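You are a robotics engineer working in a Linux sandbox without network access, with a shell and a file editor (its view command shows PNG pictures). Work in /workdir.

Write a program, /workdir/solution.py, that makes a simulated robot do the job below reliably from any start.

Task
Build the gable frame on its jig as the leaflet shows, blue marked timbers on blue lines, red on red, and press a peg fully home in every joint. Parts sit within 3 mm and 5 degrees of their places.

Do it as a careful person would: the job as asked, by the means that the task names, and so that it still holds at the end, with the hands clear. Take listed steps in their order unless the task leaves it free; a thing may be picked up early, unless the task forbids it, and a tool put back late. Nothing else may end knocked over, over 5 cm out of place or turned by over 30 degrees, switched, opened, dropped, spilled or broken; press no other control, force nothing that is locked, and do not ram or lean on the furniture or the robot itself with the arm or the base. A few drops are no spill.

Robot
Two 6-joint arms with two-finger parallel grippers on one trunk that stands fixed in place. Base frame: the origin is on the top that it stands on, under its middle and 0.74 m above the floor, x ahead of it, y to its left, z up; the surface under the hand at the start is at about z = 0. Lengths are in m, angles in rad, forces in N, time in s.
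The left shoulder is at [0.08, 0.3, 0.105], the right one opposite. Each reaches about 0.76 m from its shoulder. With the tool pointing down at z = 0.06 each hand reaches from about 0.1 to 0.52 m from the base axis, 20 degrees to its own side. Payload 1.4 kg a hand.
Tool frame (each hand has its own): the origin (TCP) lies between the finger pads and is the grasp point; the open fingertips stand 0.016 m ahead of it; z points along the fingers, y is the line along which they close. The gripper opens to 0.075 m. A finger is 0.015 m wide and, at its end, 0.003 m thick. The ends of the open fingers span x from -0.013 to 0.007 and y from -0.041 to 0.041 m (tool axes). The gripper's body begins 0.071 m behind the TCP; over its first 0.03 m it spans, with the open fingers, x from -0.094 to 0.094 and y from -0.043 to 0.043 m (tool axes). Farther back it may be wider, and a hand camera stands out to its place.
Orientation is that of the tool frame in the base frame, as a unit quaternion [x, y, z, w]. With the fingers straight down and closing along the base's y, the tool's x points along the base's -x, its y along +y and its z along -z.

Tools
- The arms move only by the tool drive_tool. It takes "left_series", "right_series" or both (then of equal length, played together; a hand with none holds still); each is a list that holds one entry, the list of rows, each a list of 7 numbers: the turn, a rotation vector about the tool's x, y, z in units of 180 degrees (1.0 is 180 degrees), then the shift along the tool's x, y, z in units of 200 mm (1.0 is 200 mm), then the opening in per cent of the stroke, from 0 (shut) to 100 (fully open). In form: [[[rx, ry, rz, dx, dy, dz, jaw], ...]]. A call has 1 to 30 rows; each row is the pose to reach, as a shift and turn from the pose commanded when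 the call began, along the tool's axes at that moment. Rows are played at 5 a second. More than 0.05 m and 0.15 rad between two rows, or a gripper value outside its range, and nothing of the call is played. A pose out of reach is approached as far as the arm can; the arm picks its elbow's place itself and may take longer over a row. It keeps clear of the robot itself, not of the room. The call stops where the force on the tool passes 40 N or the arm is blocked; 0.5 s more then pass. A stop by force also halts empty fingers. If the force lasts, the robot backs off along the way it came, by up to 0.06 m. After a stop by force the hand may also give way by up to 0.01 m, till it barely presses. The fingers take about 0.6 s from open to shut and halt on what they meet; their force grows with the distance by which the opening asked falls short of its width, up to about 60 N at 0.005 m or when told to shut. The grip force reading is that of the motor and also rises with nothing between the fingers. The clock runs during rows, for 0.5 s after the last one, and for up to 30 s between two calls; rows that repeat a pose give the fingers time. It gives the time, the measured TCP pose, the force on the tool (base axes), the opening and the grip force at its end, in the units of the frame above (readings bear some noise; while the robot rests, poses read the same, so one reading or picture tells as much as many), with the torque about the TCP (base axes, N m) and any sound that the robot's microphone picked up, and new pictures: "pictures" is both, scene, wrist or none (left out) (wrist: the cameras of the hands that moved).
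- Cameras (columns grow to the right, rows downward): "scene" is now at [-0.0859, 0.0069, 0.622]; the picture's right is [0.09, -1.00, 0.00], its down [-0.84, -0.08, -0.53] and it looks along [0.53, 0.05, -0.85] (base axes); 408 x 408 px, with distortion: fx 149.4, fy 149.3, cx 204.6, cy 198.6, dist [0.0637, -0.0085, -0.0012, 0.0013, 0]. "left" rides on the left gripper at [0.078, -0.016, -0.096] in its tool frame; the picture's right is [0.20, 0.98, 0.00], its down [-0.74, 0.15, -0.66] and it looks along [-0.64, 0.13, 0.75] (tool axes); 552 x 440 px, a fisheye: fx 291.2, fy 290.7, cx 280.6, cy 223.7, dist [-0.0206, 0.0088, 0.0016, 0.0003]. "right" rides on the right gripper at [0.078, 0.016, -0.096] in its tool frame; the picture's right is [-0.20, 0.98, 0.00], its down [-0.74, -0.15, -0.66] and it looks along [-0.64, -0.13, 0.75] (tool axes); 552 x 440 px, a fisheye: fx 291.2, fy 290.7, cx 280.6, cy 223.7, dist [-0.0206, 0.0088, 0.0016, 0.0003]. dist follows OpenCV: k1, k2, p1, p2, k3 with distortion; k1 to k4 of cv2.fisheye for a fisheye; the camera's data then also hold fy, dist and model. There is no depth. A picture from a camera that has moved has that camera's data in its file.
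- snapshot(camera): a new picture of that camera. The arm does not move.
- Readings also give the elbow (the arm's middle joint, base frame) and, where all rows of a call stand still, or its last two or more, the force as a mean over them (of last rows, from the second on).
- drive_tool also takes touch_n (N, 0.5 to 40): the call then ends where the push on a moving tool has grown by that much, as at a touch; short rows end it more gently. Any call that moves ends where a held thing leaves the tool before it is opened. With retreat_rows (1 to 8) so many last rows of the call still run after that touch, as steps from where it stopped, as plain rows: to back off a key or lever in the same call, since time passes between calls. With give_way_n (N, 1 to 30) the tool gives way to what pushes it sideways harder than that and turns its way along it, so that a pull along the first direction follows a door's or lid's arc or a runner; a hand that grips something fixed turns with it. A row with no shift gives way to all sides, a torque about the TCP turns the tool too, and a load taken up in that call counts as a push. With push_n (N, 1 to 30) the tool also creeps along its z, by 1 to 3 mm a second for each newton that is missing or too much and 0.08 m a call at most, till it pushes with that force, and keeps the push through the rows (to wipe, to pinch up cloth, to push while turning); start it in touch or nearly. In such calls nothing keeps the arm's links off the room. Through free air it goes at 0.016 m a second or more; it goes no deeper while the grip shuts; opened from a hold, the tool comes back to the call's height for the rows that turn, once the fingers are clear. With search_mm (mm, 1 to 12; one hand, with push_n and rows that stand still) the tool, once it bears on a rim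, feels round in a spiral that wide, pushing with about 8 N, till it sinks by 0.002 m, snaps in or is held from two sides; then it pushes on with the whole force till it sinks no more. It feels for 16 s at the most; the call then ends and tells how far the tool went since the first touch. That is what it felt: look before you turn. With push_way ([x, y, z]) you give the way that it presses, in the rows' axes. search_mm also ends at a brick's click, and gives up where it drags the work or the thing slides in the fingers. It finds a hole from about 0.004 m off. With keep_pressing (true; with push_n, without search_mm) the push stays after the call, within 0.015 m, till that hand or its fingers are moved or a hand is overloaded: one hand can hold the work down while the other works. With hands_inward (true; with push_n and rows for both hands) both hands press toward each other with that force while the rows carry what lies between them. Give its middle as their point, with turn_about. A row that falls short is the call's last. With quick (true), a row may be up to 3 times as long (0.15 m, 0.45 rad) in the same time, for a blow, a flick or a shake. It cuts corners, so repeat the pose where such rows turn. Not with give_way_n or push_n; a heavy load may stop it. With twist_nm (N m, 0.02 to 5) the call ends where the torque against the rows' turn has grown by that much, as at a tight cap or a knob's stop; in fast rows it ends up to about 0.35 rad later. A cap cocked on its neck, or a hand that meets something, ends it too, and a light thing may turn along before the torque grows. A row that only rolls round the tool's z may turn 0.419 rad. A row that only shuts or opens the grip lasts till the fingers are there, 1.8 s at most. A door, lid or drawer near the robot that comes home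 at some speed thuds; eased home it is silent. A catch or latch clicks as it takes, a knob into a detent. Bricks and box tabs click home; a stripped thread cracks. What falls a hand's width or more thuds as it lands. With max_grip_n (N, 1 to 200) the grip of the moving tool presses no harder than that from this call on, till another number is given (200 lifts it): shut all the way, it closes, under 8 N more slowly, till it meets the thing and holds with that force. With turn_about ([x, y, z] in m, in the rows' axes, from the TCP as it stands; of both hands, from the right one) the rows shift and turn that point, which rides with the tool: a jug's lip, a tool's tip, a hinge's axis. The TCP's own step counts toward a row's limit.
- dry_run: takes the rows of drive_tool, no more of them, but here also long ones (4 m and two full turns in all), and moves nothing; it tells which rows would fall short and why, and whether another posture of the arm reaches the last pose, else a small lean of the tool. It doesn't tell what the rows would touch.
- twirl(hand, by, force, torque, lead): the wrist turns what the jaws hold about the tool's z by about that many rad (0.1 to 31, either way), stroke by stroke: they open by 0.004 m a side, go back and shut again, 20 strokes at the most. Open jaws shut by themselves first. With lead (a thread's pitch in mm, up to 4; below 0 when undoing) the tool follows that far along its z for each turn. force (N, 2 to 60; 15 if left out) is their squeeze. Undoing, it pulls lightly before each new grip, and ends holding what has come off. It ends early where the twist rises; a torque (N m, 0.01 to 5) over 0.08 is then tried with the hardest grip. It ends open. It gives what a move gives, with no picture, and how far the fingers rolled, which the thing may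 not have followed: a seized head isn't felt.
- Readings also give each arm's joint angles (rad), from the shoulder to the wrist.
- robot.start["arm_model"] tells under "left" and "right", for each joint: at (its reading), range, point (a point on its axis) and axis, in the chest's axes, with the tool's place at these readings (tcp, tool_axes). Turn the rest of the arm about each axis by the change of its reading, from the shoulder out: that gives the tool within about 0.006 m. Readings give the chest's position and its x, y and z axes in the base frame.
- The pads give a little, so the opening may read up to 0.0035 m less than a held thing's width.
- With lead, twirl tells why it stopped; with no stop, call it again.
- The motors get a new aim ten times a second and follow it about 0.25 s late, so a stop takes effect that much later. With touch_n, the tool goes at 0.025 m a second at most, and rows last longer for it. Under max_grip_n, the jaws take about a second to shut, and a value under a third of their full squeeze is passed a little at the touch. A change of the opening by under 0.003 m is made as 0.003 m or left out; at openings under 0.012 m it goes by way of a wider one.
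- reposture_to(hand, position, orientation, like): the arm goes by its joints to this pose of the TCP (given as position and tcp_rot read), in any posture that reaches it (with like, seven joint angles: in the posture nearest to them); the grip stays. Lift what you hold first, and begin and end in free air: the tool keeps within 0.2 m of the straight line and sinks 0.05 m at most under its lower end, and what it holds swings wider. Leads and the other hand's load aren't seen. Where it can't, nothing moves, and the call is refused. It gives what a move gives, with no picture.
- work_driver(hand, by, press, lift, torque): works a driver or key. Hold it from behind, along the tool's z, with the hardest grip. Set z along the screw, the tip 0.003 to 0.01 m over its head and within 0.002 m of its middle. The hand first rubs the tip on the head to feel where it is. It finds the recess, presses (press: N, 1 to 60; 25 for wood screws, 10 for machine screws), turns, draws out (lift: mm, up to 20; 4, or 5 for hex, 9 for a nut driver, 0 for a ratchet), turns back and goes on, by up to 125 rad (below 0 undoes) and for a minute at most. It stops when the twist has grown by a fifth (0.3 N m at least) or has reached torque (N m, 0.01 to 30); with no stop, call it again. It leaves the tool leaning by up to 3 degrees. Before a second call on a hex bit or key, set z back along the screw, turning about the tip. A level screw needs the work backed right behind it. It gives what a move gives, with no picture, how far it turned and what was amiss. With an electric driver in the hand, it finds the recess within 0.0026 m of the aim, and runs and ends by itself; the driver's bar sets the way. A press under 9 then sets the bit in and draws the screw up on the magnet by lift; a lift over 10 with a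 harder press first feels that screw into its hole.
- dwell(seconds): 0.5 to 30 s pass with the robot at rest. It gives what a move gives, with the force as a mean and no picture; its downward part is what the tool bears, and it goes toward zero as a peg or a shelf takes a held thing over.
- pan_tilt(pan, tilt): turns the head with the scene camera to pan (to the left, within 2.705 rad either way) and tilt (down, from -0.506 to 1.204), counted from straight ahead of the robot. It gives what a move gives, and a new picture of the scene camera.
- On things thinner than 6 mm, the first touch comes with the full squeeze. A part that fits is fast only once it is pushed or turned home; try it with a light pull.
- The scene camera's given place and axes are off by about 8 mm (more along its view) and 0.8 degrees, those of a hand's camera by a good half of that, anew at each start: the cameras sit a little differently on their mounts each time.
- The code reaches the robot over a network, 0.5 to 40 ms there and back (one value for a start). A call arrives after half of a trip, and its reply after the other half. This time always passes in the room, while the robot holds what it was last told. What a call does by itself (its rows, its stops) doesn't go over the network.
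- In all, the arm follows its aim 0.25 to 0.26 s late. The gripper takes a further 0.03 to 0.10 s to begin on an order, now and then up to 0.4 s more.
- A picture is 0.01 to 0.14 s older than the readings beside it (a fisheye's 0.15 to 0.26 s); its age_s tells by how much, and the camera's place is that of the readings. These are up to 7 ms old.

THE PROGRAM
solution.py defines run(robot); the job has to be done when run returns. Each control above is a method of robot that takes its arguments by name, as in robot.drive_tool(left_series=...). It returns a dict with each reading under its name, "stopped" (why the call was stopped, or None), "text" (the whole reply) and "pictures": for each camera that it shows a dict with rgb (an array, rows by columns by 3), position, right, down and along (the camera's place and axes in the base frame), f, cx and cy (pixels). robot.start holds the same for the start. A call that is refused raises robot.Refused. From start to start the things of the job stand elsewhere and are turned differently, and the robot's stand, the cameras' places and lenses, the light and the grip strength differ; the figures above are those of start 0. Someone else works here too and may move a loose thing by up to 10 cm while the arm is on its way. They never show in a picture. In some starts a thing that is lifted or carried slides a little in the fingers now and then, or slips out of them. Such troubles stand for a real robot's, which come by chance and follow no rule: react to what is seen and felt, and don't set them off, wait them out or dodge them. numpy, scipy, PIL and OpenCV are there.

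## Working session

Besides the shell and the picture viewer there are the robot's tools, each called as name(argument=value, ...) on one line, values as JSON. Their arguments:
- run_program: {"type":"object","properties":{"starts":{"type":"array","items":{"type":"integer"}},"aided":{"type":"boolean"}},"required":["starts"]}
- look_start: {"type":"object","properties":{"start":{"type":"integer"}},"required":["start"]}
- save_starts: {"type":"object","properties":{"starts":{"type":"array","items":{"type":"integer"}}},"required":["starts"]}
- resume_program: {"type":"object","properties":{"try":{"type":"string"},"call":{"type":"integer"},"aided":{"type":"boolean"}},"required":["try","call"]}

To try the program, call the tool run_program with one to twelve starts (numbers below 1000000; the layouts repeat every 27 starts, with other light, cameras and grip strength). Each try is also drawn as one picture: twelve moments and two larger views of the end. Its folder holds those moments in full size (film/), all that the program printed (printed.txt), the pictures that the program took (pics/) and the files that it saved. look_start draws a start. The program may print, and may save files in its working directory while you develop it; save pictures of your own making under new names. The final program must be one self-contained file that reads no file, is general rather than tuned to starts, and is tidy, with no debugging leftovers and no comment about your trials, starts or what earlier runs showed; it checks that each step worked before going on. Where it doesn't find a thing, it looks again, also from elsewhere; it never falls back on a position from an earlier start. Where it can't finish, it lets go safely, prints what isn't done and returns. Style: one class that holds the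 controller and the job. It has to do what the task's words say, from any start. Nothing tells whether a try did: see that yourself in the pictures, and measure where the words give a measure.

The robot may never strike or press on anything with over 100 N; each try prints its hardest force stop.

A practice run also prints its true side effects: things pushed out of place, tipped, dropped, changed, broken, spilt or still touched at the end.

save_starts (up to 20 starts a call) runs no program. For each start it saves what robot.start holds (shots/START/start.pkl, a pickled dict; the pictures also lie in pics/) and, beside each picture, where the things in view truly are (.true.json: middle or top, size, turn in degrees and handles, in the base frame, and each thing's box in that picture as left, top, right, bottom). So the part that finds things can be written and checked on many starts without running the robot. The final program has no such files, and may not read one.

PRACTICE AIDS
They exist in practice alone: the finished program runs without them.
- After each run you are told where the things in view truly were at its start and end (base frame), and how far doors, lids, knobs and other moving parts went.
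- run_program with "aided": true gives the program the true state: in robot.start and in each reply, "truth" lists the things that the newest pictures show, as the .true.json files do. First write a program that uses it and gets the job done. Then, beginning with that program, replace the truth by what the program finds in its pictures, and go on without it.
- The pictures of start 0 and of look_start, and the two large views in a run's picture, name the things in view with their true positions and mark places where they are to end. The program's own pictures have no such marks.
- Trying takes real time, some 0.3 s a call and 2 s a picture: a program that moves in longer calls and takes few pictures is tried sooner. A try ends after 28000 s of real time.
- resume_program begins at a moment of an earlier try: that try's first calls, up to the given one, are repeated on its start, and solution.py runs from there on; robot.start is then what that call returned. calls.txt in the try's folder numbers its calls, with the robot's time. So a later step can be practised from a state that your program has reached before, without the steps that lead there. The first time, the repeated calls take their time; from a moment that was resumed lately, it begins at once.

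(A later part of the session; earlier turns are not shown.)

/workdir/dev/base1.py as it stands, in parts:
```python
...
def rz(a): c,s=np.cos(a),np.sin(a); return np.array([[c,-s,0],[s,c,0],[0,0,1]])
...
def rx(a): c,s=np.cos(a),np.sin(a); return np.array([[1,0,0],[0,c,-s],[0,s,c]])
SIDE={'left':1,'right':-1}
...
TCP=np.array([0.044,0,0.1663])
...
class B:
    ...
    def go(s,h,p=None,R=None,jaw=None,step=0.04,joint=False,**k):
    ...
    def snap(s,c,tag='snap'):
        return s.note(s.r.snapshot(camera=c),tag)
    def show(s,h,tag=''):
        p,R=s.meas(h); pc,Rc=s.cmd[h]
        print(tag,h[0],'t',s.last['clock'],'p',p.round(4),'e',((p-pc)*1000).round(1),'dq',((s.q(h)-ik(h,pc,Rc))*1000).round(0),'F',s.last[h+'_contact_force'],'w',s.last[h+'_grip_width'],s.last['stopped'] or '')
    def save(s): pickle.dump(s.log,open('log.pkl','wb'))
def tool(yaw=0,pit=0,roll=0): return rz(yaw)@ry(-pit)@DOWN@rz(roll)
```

```bash
cd /workdir; cat > dev/truth.py <<'EOF'
import json
def truth(s):
    seen={}
    for c in ['scene','left','right']:
        for t in json.load(open(f'/workdir/shots/{s}/pics/000_{c}.true.json'))['things']:
            seen[(t['name'],tuple(t['centre']))]=t
    return list(seen.values())
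EOF
python3 - <<'EOF'
import sys; sys.path.insert(0,'dev')
from truth import truth
import numpy as np, cv2
S=330
W=np.full((4*int(0.85*S),5*int(1.25*S),3),255,np.uint8)
for s in range(20):
    ox,oy=(s%5)*int(1.25*S),(s//5)*int(0.85*S)
    P=lambda x,y:(int(ox+(0.72-y)*S),int(oy+(0.75-x)*S))
    cv2.rectangle(W,(ox,oy),(ox+int(1.25*S),oy+int(.85*S)),(200,200,200))
    cv2.putText(W,str(s),(ox+3,oy+15),0,0.5,(0,0,0))
    for y in (.3,-.3):
        cv2.circle(W,P(.06,y),int(.04*S),(0,0,0)); cv2.ellipse(W,P(.06,y),(int(.48*S),)*2,0,190,350,(210,210,210))
    cv2.rectangle(W,P(.55,.29),P(.23,-.12),(180,180,220))
    for t in truth(s):
        x,y,_=t['centre'];a=np.radians(t['yaw']);L=max(t['size'])/2
        n=t['name'];col=(255,0,0) if 'blue' in n else (0,0,255) if 'red' in n else (0,0,0) if 'peg' in n else (0,140,200)
        cv2.line(W,P(x-L*np.cos(a),y-L*np.sin(a)),P(x+L*np.cos(a),y+L*np.sin(a)),col,3 if 'peg' in n else 6)
        if 'peg' not in n: cv2.putText(W,n.split()[-1][0] if 'marked' in n else n[0],P(x,y+0.01),0,0.45,(0,200,0),2)
cv2.imwrite('tmp/a.png',W)
print({t['name'] for s in range(20) for t in truth(s)}, [sum('peg' in t['name'] for t in truth(s)) for s in range(20)])
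print({(t['name'],tuple(t['size'])) for s in range(20) for t in truth(s)})
print(sorted(t['tilt'] for s in range(20) for t in truth(s) if t['tilt'] not in (0,90)))
EOF
```

```text
{'collar beam', 'red marked rafter', 'peg block', 'red marked post', 'oak peg', 'red marked brace', 'tie beam', 'blue marked brace', 'blue marked post', 'blue marked rafter'} [8, 8, 8, 8, 9, 8, 8, 8, 8, 8, 8, 8, 8, 8, 8, 8, 8, 8, 8, 8]
{('red marked rafter', (0.27, 0.022, 0.02)), ('blue marked rafter', (0.27, 0.022, 0.02)), ('oak peg', (0.013, 0.013, 0.035)), ('blue marked post', (0.146, 0.022, 0.02)), ('blue marked brace', (0.145, 0.022, 0.02)), ('peg block', (0.07, 0.215, 0.026)), ('red marked post', (0.146, 0.022, 0.02)), ('collar beam', (0.209, 0.022, 0.02)), ('tie beam', (0.37, 0.022, 0.02)), ('red marked brace', (0.145, 0.022, 0.02))}
[110, 113, 113, 114, 123, 125]
```

View /workdir/tmp/a.png

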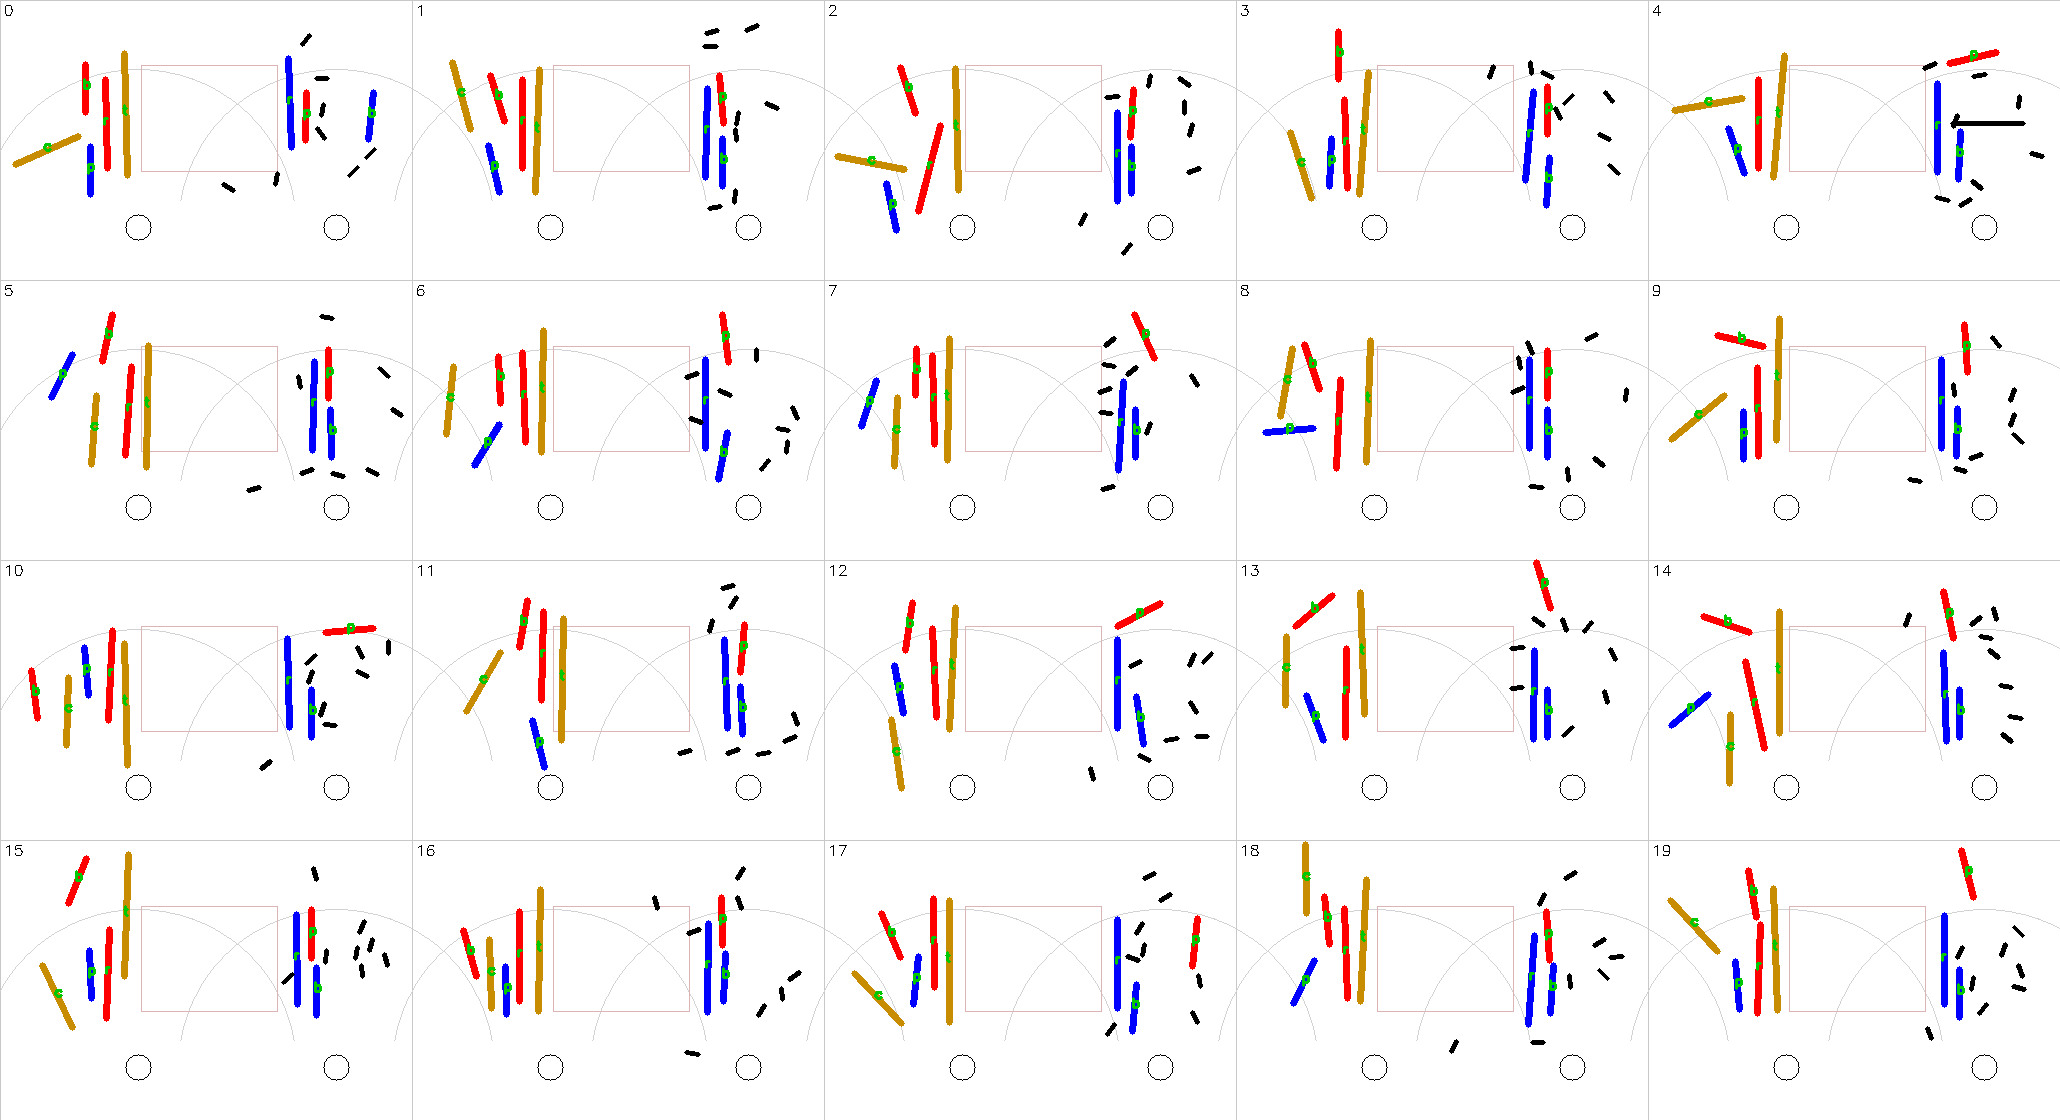

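```bash
cd /workdir
cat > dev/e2.py <<'EOF'
def run(robot):
    b=B(robot); rng=np.random.default_rng(1)
    def view(h,p,pit,roll,side=0,tag='snap'):
        yaw=np.arctan2(p[1]-0.3*SIDE[h],p[0]-0.06)
        if b.go(h,p,rz(yaw)@rx(side)@tool(0,pit,roll),hold=2): b.show(h,tag); b.snap(h,tag)
    try:
        # leaflet
        b.go('left',[0.4,0.3,0.13])
        for p,yaw,pit in [([0.5,0.17,0.2],-0.15,1.1),([0.53,0.15,0.25],-0.15,1.2),([0.53,0.03,0.25],-0.15,1.2),([0.53,0.03,0.17],-0.15,1.1),([0.53,0.15,0.17],-0.15,1.1),([0.52,0.02,0.10],-0.15,0.6)]:
            if b.go('left',p,tool(yaw,pit),hold=2): b.show('left'); b.snap('left','leaf')
        b.go('left',[0.4,0.15,0.15],tool(-0.4,0.3))
        for p,pit,roll,side in [([.35,.15,.13],0,0,0),([.3,.1,.15],0,0,0),([.42,.12,.14],.2,0,0),([.5,.1,.12],.3,0,0),([.4,0,.14],.3,0,0),([.3,-.02,.12],0.1,0,0),([.35,.1,.12],0,1.2,0),([.35,.1,.12],0,-1.2,0),([.38,.2,.14],0.1,.7,.2),([.38,.2,.14],0.1,-.7,-.2),([.3,.2,.09],0,0,0),([.4,.2,.08],0,0.5,0),([.42,.05,.08],.1,-0.5,0),([.42,.1,.2],.4,0,0),([.35,.1,.2],.3,1.6,0.4),([.35,.1,.2],.3,-1.6,-0.4)]:
            view('left',p,pit,roll,side,'jig')
        for p,pit,roll,side in [([.3,.37,.09],0,0,0),([.4,.37,.09],0,0,0),([.5,.37,.09],0.15,0,0),([.6,.37,.09],0.4,0,0),([.4,.44,.08],0,-1.5,0),([.25,.44,.08],0,-1.5,0),([.3,.33,.08],0,1.5,0),([.45,.33,.08],0,1.5,0),([.35,.55,.08],0,0,0),([.55,.47,.08],0.3,0,0)]:
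            view('left',p,pit,roll,side,'timL')
        b.go('left',[0.3,0.35,0.14],tool())
        for p,pit,roll,side in [([.3,-.03,.14],0.1,0,0),([.38,.05,.14],.25,0,0),([.45,0.05,.14],.4,0,0),([.35,.15,.13],.4,0,0),([.35,0,.12],0.1,1.2,0),([.35,0,.12],0.1,-1.2,0),([.3,-.05,.08],0,0,0),([.42,-.05,.08],0.1,0,0),([.4,.05,.2],.5,0,0)]:
            view('right',p,pit,roll,side,'jig')
        for p,pit,roll,side in [([.4,-.18,.09],0,0,0),([.5,-.18,.09],0.2,0,0),([.6,-.18,.09],0.45,0,0),([.44,-.4,.08],0,0,0),([.4,-.33,.1],0,0,0),([.3,-.4,.04],0,0,0),([.27,-.36,.035],0,0,0),([.21,0.01,.035],0,0,0),([.23,-.1,.04],0,0,0)]:
            view('right',p,pit,roll,side,'timR')
        b.go('right',[0.3,-0.1,0.14],tool(0.5))
        # look at the right gripper from the left camera
        b.go('right',[0.35,-0.03,0.1],tool(0,0,-np.pi/2+0.3),hold=1);b.show('right')
        if b.go('left',[0.33,0.12,0.12],rx(-0.9)@tool(0,0,np.pi/2),hold=2): b.show('left'); b.snap('left','grip')
        b.go('right',[0.35,-0.03,0.1],tool(0,0,0),hold=1);b.snap('left','grip')
        b.go('right',jaw=0,hold=3);b.snap('left','grip');b.snap('right','grip')
    finally: b.save()
EOF
cat dev/base1.py dev/e2.py > solution.py
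```

```text
(no output)
```

run_program(starts=[0])

```text
start 0: the program ran to its end; ended at 120 s after 100 calls; force stops 0; side effects: peg block was pushed out of place; picture: runs/004_start0/film.png
truly, at the start (base frame, m): tie beam middle [0.402, 0.338, 0.01], turned 1.0 degrees; collar beam middle [0.293, 0.577, 0.01], turned -66.0 degrees; blue marked post middle [0.234, 0.447, 0.01], turned 0.0 degrees; blue marked brace middle [0.398, -0.404, 0.01], turned -6.0 degrees; blue marked rafter middle [0.437, -0.159, 0.01], turned 2.0 degrees; red marked post middle [0.397, -0.206, 0.01], turned -1.0 degrees; red marked brace middle [0.483, 0.461, 0.01], turned 1.0 degrees; red marked rafter middle [0.374, 0.398, 0.01], turned 1.0 degrees; oak peg middle [0.229, -0.351, 0.007], turned 133.0 degrees; oak peg middle [0.182, 0.027, 0.007], turned 62.0 degrees; oak peg middle [0.345, -0.253, 0.007], turned 35.0 degrees; oak peg middle [0.417, -0.257, 0.007], turned -13.0 degrees; oak peg middle [0.207, -0.117, 0.011], turned 170.0 degrees; oak peg middle [0.628, -0.206, 0.007], turned -38.0 degrees; oak peg middle [0.285, -0.402, 0.007], turned 139.0 degrees; oak peg middle [0.512, -0.256, 0.007], turned -92.0 degrees
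truly, at the end (base frame, m): tie beam middle [0.402, 0.338, 0.01], turned 1.0 degrees; collar beam middle [0.293, 0.577, 0.01], turned -66.0 degrees; blue marked post middle [0.234, 0.447, 0.01], turned 0.0 degrees; blue marked brace middle [0.398, -0.404, 0.01], turned -6.0 degrees; blue marked rafter middle [0.453, -0.145, 0.01], turned -4.0 degrees; red marked post middle [0.415, -0.18, 0.01], turned -15.0 degrees; red marked brace middle [0.483, 0.461, 0.01], turned 1.0 degrees; red marked rafter middle [0.374, 0.398, 0.01], turned 1.0 degrees; oak peg middle [0.229, -0.351, 0.007], turned 133.0 degrees; oak peg middle [0.182, 0.027, 0.007], turned 62.0 degrees; oak peg middle [0.367, -0.189, 0.006], turned 62.0 degrees; oak peg middle [0.417, -0.235, 0.006], turned 51.0 degrees; oak peg middle [0.207, -0.117, 0.011], turned 170.0 degrees; oak peg middle [0.628, -0.206, 0.007], turned -38.0 degrees; oak peg middle [0.285, -0.402, 0.007], turned 139.0 degrees; oak peg middle [0.512, -0.256, 0.007], turned -92.0 degrees
timL l t 69.7 p [0.2973 0.3324 0.079 ] e [-2.7  2.4 -1. ] dq [13. -4.  6.  1. -4. -5.] F [-1.6, 1.1, -0.6] w 0.075 
timL l t 71.5 p [0.4502 0.3284 0.0841] e [ 0.2 -1.6  4.1] dq [ -3. -10.  -2.   2.  -2.  -8.] F [-6.3, -1.0, -2.3] w 0.075 
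timL l t 75.6 p [0.3485 0.548  0.0828] e [-1.5 -2.   2.8] dq [ -2. -20.  21.  -8.   3.   3.] F [-3.9, -3.3, -2.1] w 0.075 
UNREACH left [0.55 0.47 0.08] None
jig r t 79.9 p [ 0.2997 -0.029   0.141 ] e [-0.3  1.   1. ] dq [-1. -3. -1. -1.  5.  7.] F [-3.0, -3.3, -2.2] w 0.075 
UNREACH right [0.38 0.05 0.14] None
UNREACH right [0.45 0.05 0.14] None
UNREACH right [0.35 0.15 0.13] None
jig r t 82.7 p [ 0.3476 -0.0011  0.123 ] e [-2.4 -1.1  3. ] dq [ 5. -9.  1.  8. -6. -8.] F [-2.8, -2.2, 0.0] w 0.075 
jig r t 87.2 p [ 0.3501 -0.0005  0.1152] e [ 0.1 -0.5 -4.8] dq [-1. 10.  3. -2.  3.  8.] F [3.4, 4.5, 2.2] w 0.075 
jig r t 90.0 p [ 0.3002 -0.0496  0.0763] e [ 0.2  0.4 -3.7] dq [ 4. 17. -8.  5. -7. -5.] F [3.0, 2.9, 0.3] w 0.075 
jig r t 91.5 p [ 0.4188 -0.0516  0.081 ] e [-1.2 -1.6  1. ] dq [  0. -22.  32. -19.  -5.  -3.] F [-4.1, -2.3, -0.9] w 0.075 
jig r t 93.3 p [0.4012 0.0501 0.2019] e [1.2 0.1 1.9] dq [ -2. -12.  15. -16.  -0.  -0.] F [-2.2, -2.6, -1.5] w 0.075 
timR r t 95.7 p [ 0.4032 -0.1781  0.0955] e [3.2 1.9 5.5] dq [ -0.  -8. -12.  -2.   5.   3.] F [-0.2, 0.1, 1.4] w 0.075 
timR r t 97.2 p [ 0.4943 -0.1791  0.0924] e [-5.7  0.9  2.4] dq [  5. -30.  43. -11.   2.  -2.] F [-8.2, -1.0, -2.5] w 0.075 
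UNREACH right [ 0.6  -0.18  0.09] None
timR r t 99.4 p [ 0.4418 -0.3992  0.0817] e [1.8 0.8 1.7] dq [  2. -16.  17. -21.  -2.   7.] F [-0.5, 0.0, 0.9] w 0.075 
timR r t 100.9 p [ 0.4004 -0.3305  0.0965] e [ 0.4 -0.5 -3.5] dq [-3. 13. -2.  0.  2.  2.] F [5.3, -1.1, 0.6] w 0.075 
timR r t 102.7 p [ 0.302  -0.3989  0.0386] e [ 2.   1.1 -1.4] dq [  9.  15. -11.   4.  -5.  10.] F [3.5, -0.6, 0.3] w 0.075 
timR r t 104.0 p [ 0.2761 -0.3636  0.0358] e [ 6.1 -3.6  0.8] dq [ -5.  18. -22.  -2.  -5.   3.] F [3.7, -2.2, 0.6] w 0.0749 
timR r t 107.0 p [ 0.2089 -0.0025  0.0379] e [ -1.1 -12.5   2.9] dq [ -1. -11.  12.  38. -28.  10.] F [-2.1, -5.5, -0.8] w 0.075 
timR r t 108.6 p [ 0.2214 -0.018   0.0419] e [-8.6 82.   1.9] dq [  69.   36.  -53. -191.  217.   33.] F [-5.1, 16.6, -2.0] w 0.0739 
 r t 111.9 p [ 0.3476 -0.0325  0.1028] e [-2.4 -2.5  2.8] dq [ -2. -23.  26.  -9.   2.   8.] F [-5.2, -5.9, -3.3] w 0.075 
 l t 115.5 p [0.3299 0.1233 0.1217] e [-0.1  3.3  1.7] dq [  4. -11.  -2.   6.  15. -13.] F [-1.7, 0.1, 0.0] w 0.075
```

```bash
cd /workdir; cat > dev/cam.py <<'EOF'
import numpy as np, cv2, pickle
def campose(p): 
    R=np.array([p['right'],p['down'],p['along']]).T; u,_,vt=np.linalg.svd(R); return np.array(p['position'],float),u@vt
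def proj(p,Xc):
    x,y,z=Xc[...,0],Xc[...,1],Xc[...,2]; d=p['dist']
    if p['model']=='fisheye':
        r=np.hypot(x,y)+1e-12; t=np.arctan2(r,z); t2=t*t; s=t*(1+t2*(d[0]+t2*(d[1]+t2*(d[2]+t2*d[3]))))/r
        return np.stack([p['cx']+p['f']*x*s,p['cy']+p['fy']*y*s],-1)
    z=np.maximum(z,1e-3); x=x/z;y=y/z;r2=x*x+y*y;k=1+r2*(d[0]+r2*(d[1]+r2*d[4]))
    return np.stack([p['cx']+p['f']*(x*k+2*d[2]*x*y+d[3]*(r2+2*x*x)),p['cy']+p['fy']*(y*k+d[2]*(r2+2*y*y)+2*d[3]*x*y)],-1)
def rays(p,uv):
    uv=np.asarray(uv,float); x=(uv[...,0]-p['cx'])/p['f'];y=(uv[...,1]-p['cy'])/p['fy'];d=p['dist']
    td=np.hypot(x,y)+1e-12;t=td.copy()
    for _ in range(8): t2=t*t;t=td/(1+t2*(d[0]+t2*(d[1]+t2*(d[2]+t2*d[3]))))
    return np.stack([np.sin(t)*x/td,np.sin(t)*y/td,np.cos(t)],-1)
def warp(p,X,pose=None,interp=cv2.INTER_CUBIC):
    c,R=pose or campose(p); uv=proj(p,(X-c)@R).astype(np.float32)
    return cv2.remap(p['rgb'],uv[...,0],uv[...,1],interp)
def top(p,x0,x1,y0,y1,z,res,pose=None):
    xs=np.arange(x1,x0,-res);ys=np.arange(y1,y0,-res);X,Y=np.meshgrid(xs,ys,indexing='ij')
    return warp(p,np.stack([X,Y,np.full_like(X,z)],-1),pose)
def pics(run,tag=None):
    L=pickle.load(open(f'/workdir/runs/{run}/log.pkl','rb'));out=[];last=None
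    for t,res,c in L:
        if 'clock' in res: last=res
        if res.get('pictures') and (tag is None or t==tag):
            for cam,p in res['pictures'].items(): p['cam']=cam;p['res']=last;p['cmd']=c;p['tag']=t;out.append(p)
    return out
def grid(ims,cols,out,sc=1):
    h=max(m.shape[0] for m in ims);w=max(m.shape[1] for m in ims)
    W=np.zeros((h*((len(ims)+cols-1)//cols),w*cols,3),np.uint8)
    for i,m in enumerate(ims): W[(i//cols)*h:(i//cols)*h+m.shape[0],(i%cols)*w:(i%cols)*w+m.shape[1]]=m if m.ndim==3 else m[...,None]
    if sc!=1: W=cv2.resize(W,None,fx=sc,fy=sc,interpolation=cv2.INTER_CUBIC if sc>1 else cv2.INTER_AREA)
    cv2.imwrite(out,W[...,::-1])
def bright(m,g=1.4): return np.clip(m.astype(float)*g,0,255).astype(np.uint8)
EOF
python3 - <<'EOF'
import sys; sys.path.insert(0,'dev')
from cam import *
P=pics('004_start0','leaf');print(len(P))
grid([bright(p['rgb'][::-1,::-1][60:420,60:500],1.3) for p in [P[1],P[2],P[3],P[-1]]],2,'tmp/a.png',1.8)
EOF
```

```text
6
```

View /workdir/tmp/a.png

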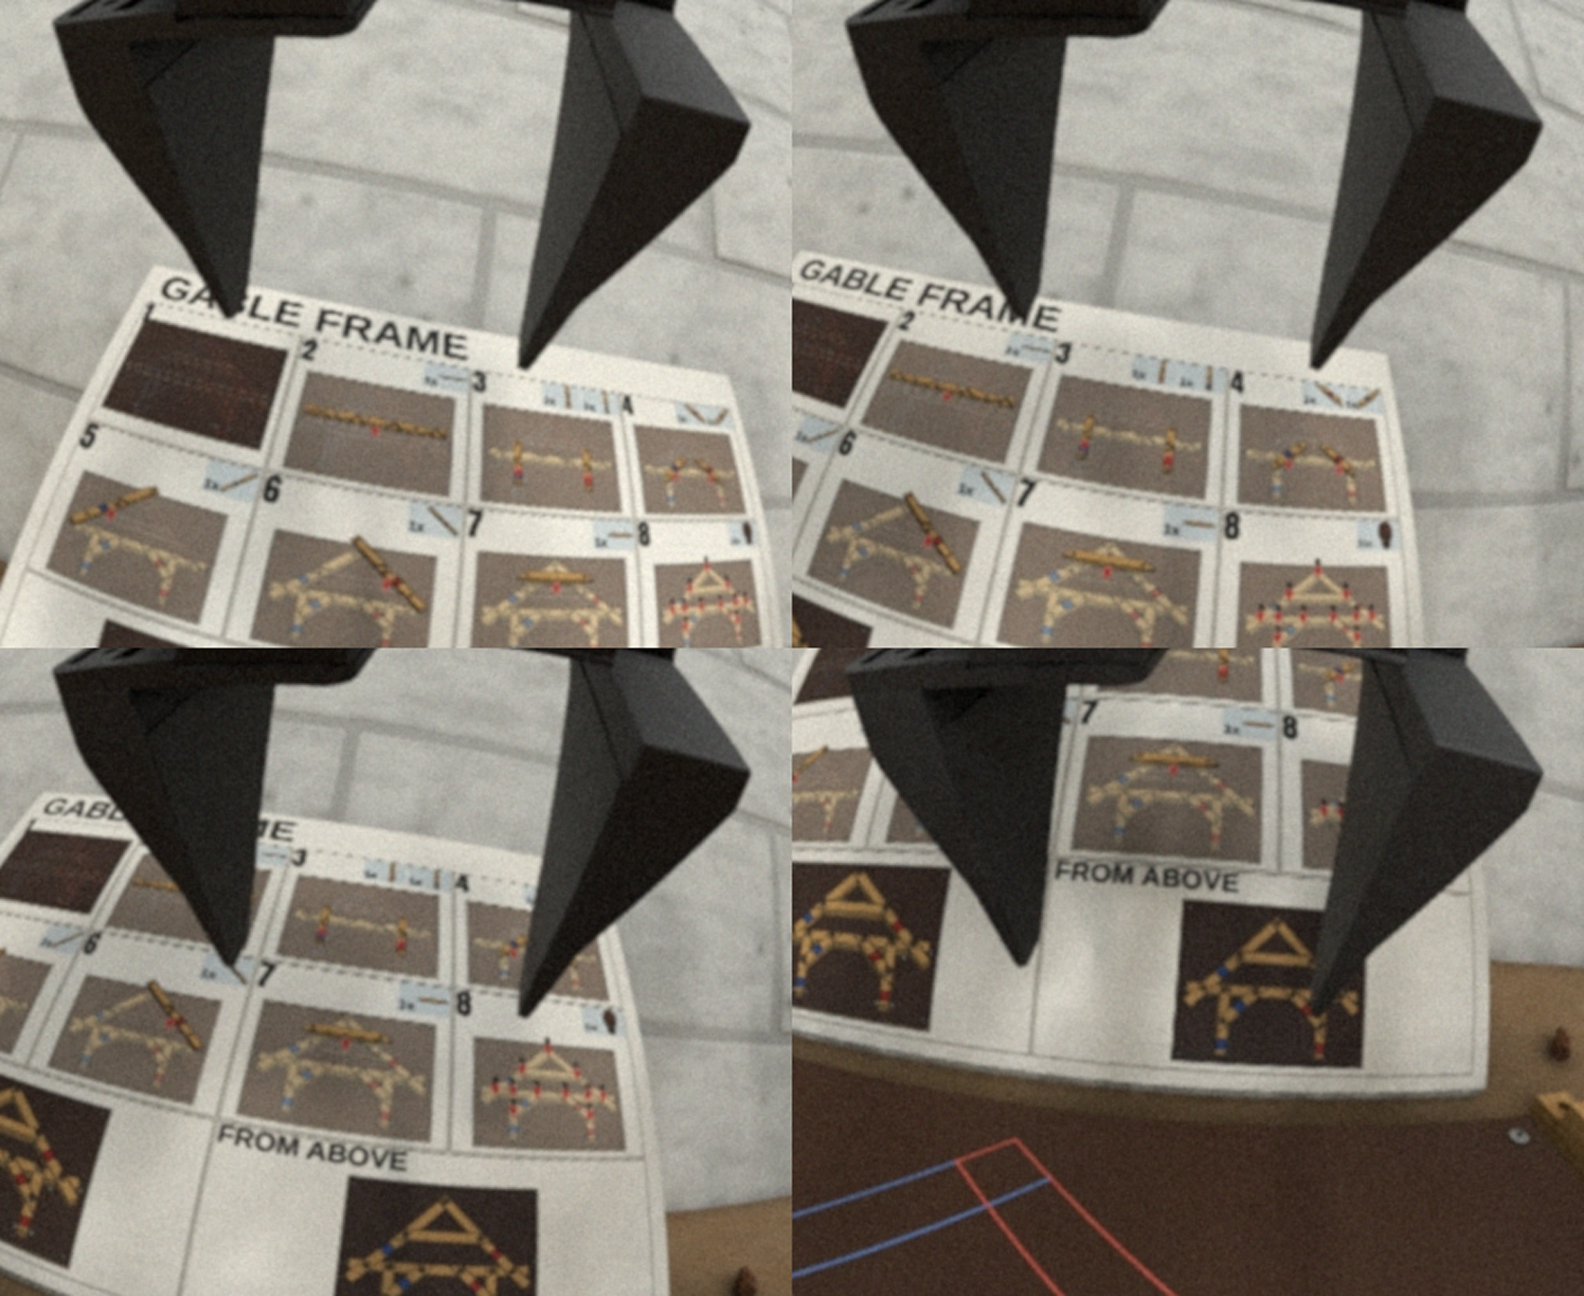

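```bash
cd /workdir; python3 - <<'EOF'
import sys; sys.path.insert(0,'dev')
from cam import *
P=pics('004_start0','timR');G=pics('004_start0','grip');print(len(P),len(G))
grid([bright(p['rgb'][::-1,::-1],1.5) for p in [P[0],P[1],P[4],P[5],P[6],G[0],G[1],G[2],G[3]]],3,'tmp/a.png',1.1)
EOF
```

```text
8 4
```

View /workdir/tmp/a.png

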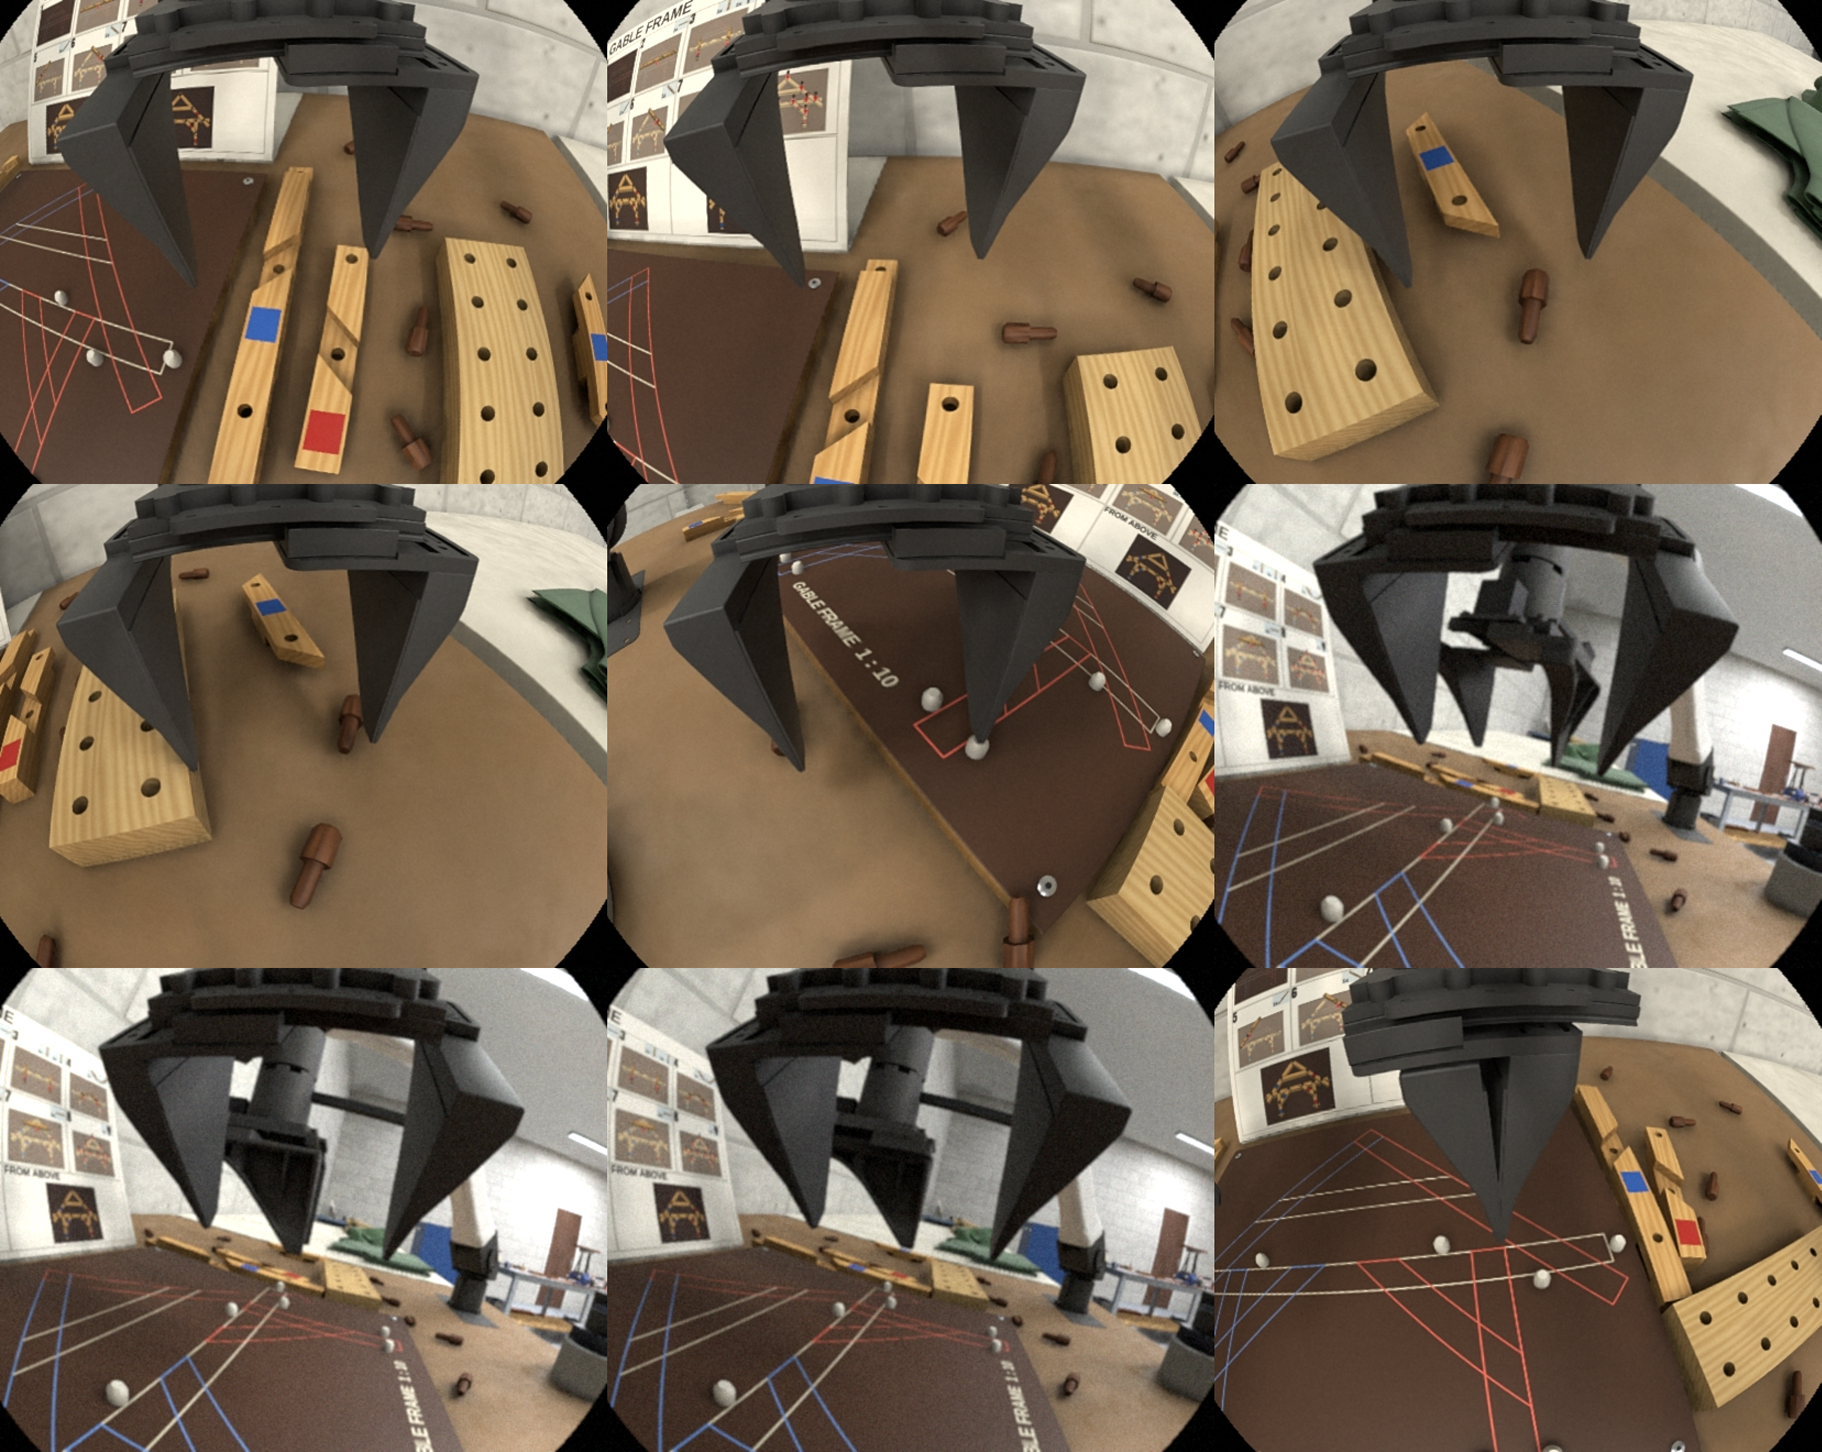

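```bash
cd /workdir; python3 - <<'EOF'
import sys; sys.path.insert(0,'dev')
from cam import *
P=pics('004_start0','timR');G=pics('004_start0','grip')
def crop(p,u,v,w,g): 
    m=p['rgb'][::-1,::-1][v-w:v+w,u-w:u+w]; m=(255*np.clip(m/255.*g,0,1)**0.7).astype(np.uint8); return cv2.resize(m,(500,500),interpolation=cv2.INTER_CUBIC)
grid([crop(P[5],285,345,50,1.5),crop(P[4],290,278,50,1.5),crop(P[1],385,300,50,1.5),crop(G[0],270,165,110,1.5),crop(G[1],260,160,110,1.5),crop(G[3],260,150,130,1.5)],3,'tmp/a.png',1)
EOF
```

```text
(no output)
```

View /workdir/tmp/a.png

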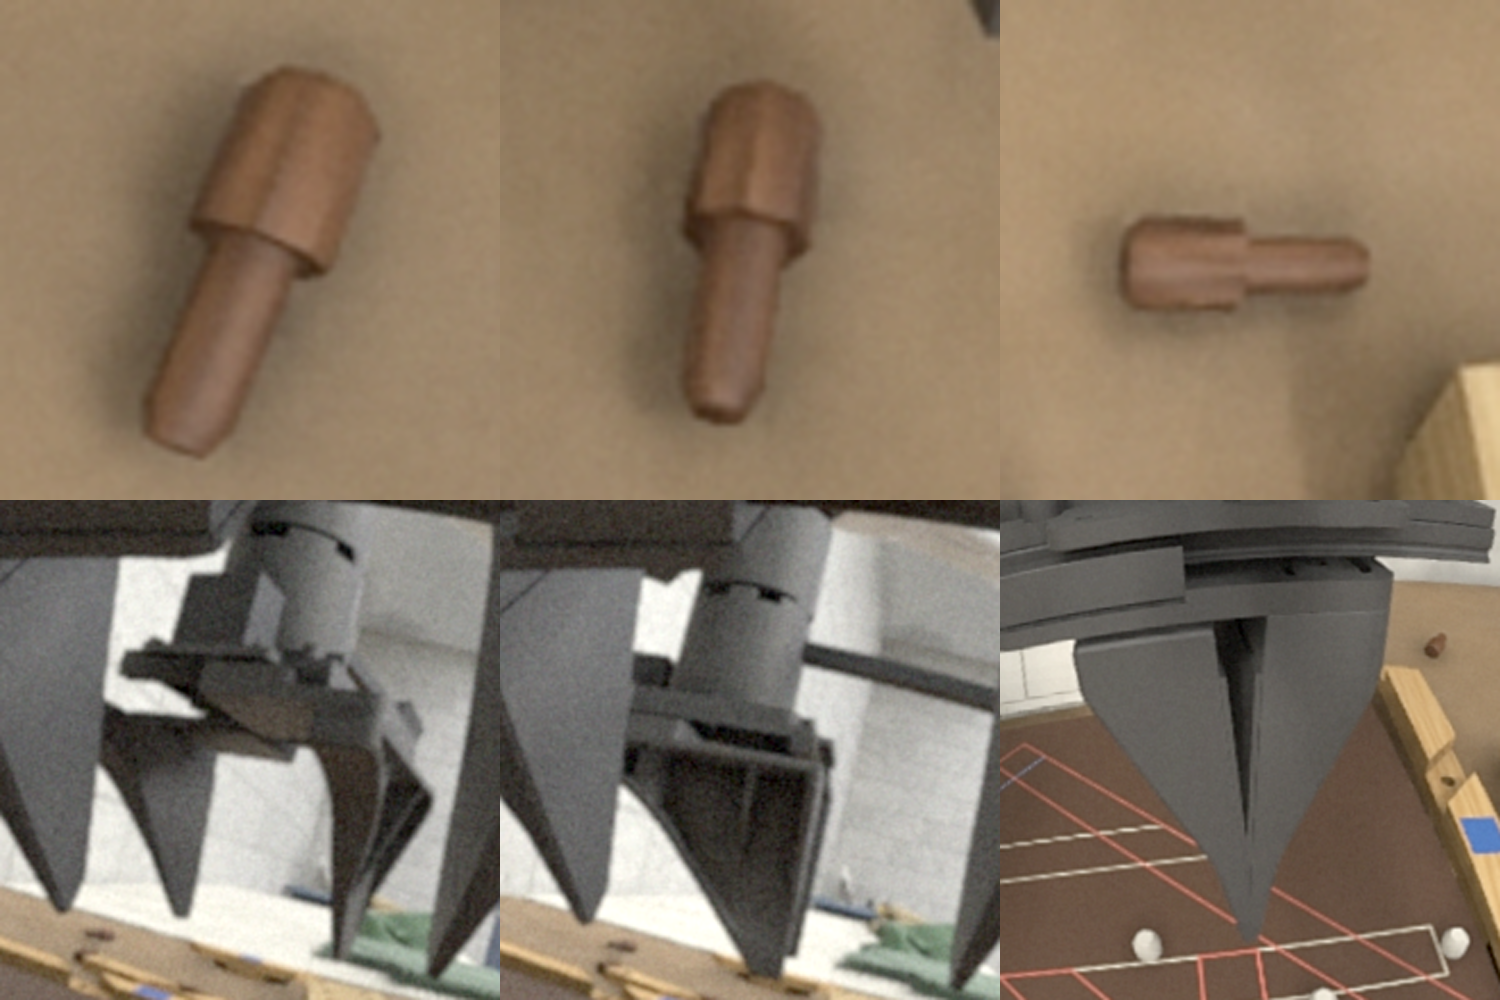

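```bash
cd /workdir
python3 - <<'EOF'
import sys; sys.path.insert(0,'dev')
from cam import *
P=pics('004_start0','jig');print(len(P),[p['cam'][0] for p in P])
grid([bright(top(p,0.18,0.6,-0.16,0.33,0.01,0.0007),1.6) for p in [P[0],P[1],P[6],P[-1]]],2,'tmp/a.png',1)
EOF
```

```text
22 ['l', 'l', 'l', 'l', 'l', 'l', 'l', 'l', 'l', 'l', 'l', 'l', 'l', 'l', 'l', 'l', 'r', 'r', 'r', 'r', 'r', 'r']
```

View /workdir/tmp/a.png

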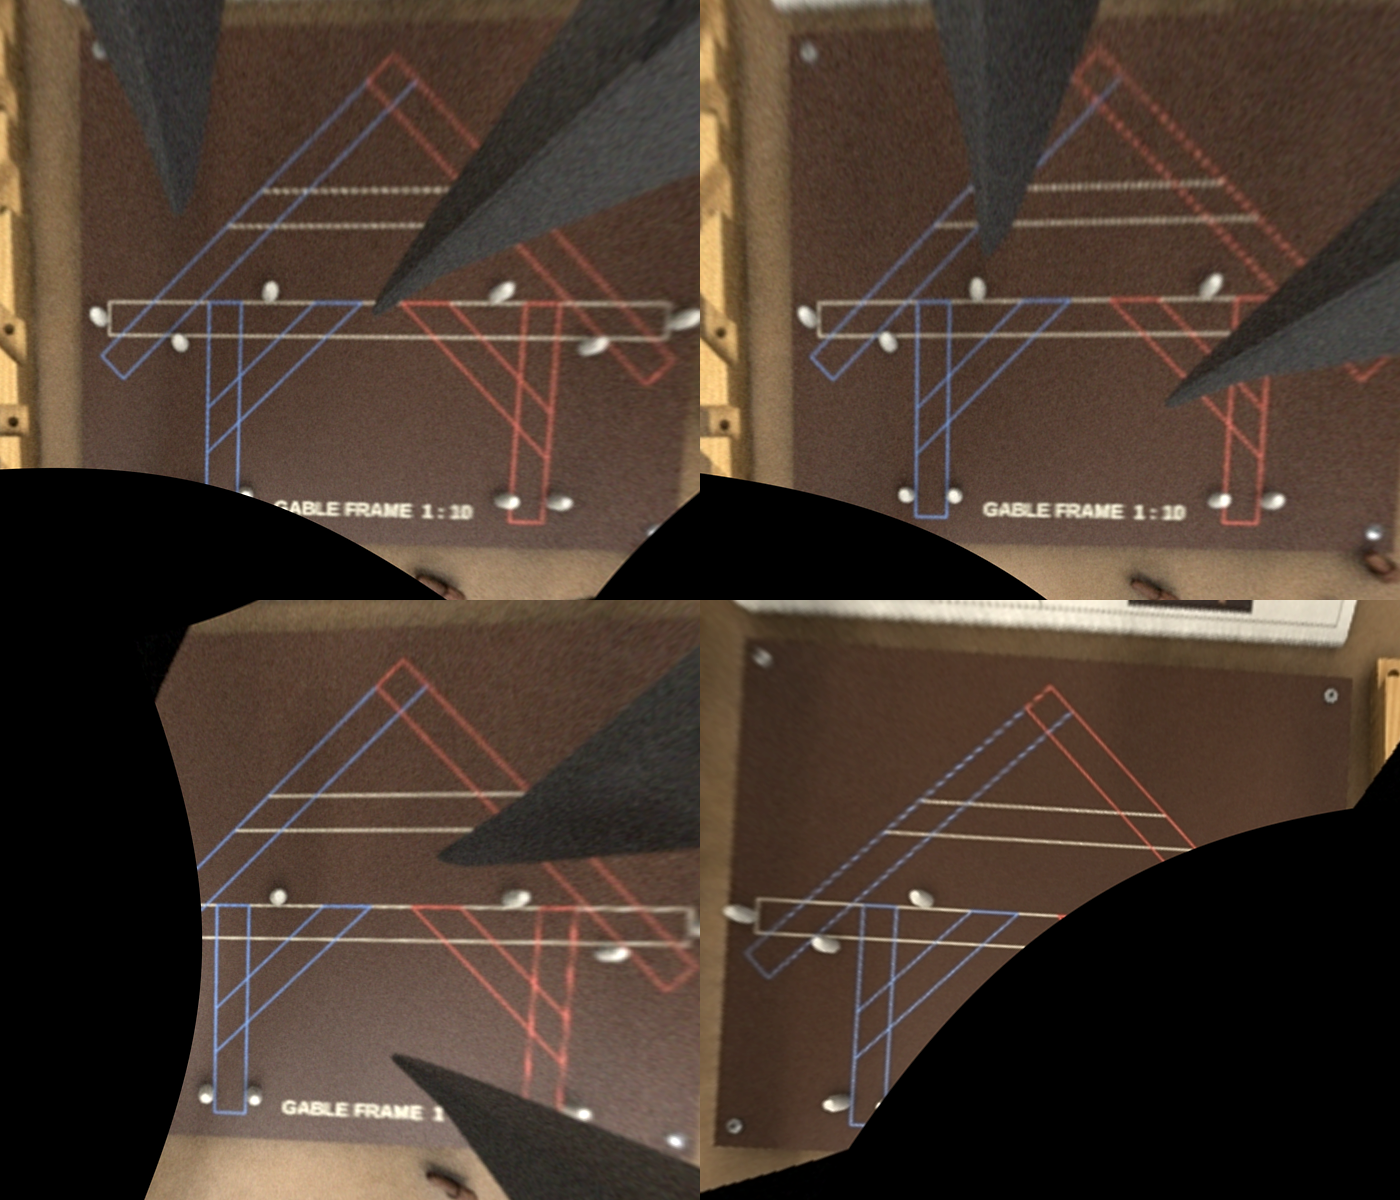

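```bash
cd /workdir; python3 - <<'EOF'
import sys; sys.path.insert(0,'dev')
from cam import *
S=[pickle.load(open(f'shots/{s}/start.pkl','rb')) for s in range(20)]
grid([S[s]['pictures']['right' if s%2 else 'left']['rgb'][::-1,::-1][100:] for s in range(20)],4,'tmp/a.png',0.8)
EOF
```

```text
(no output)
```

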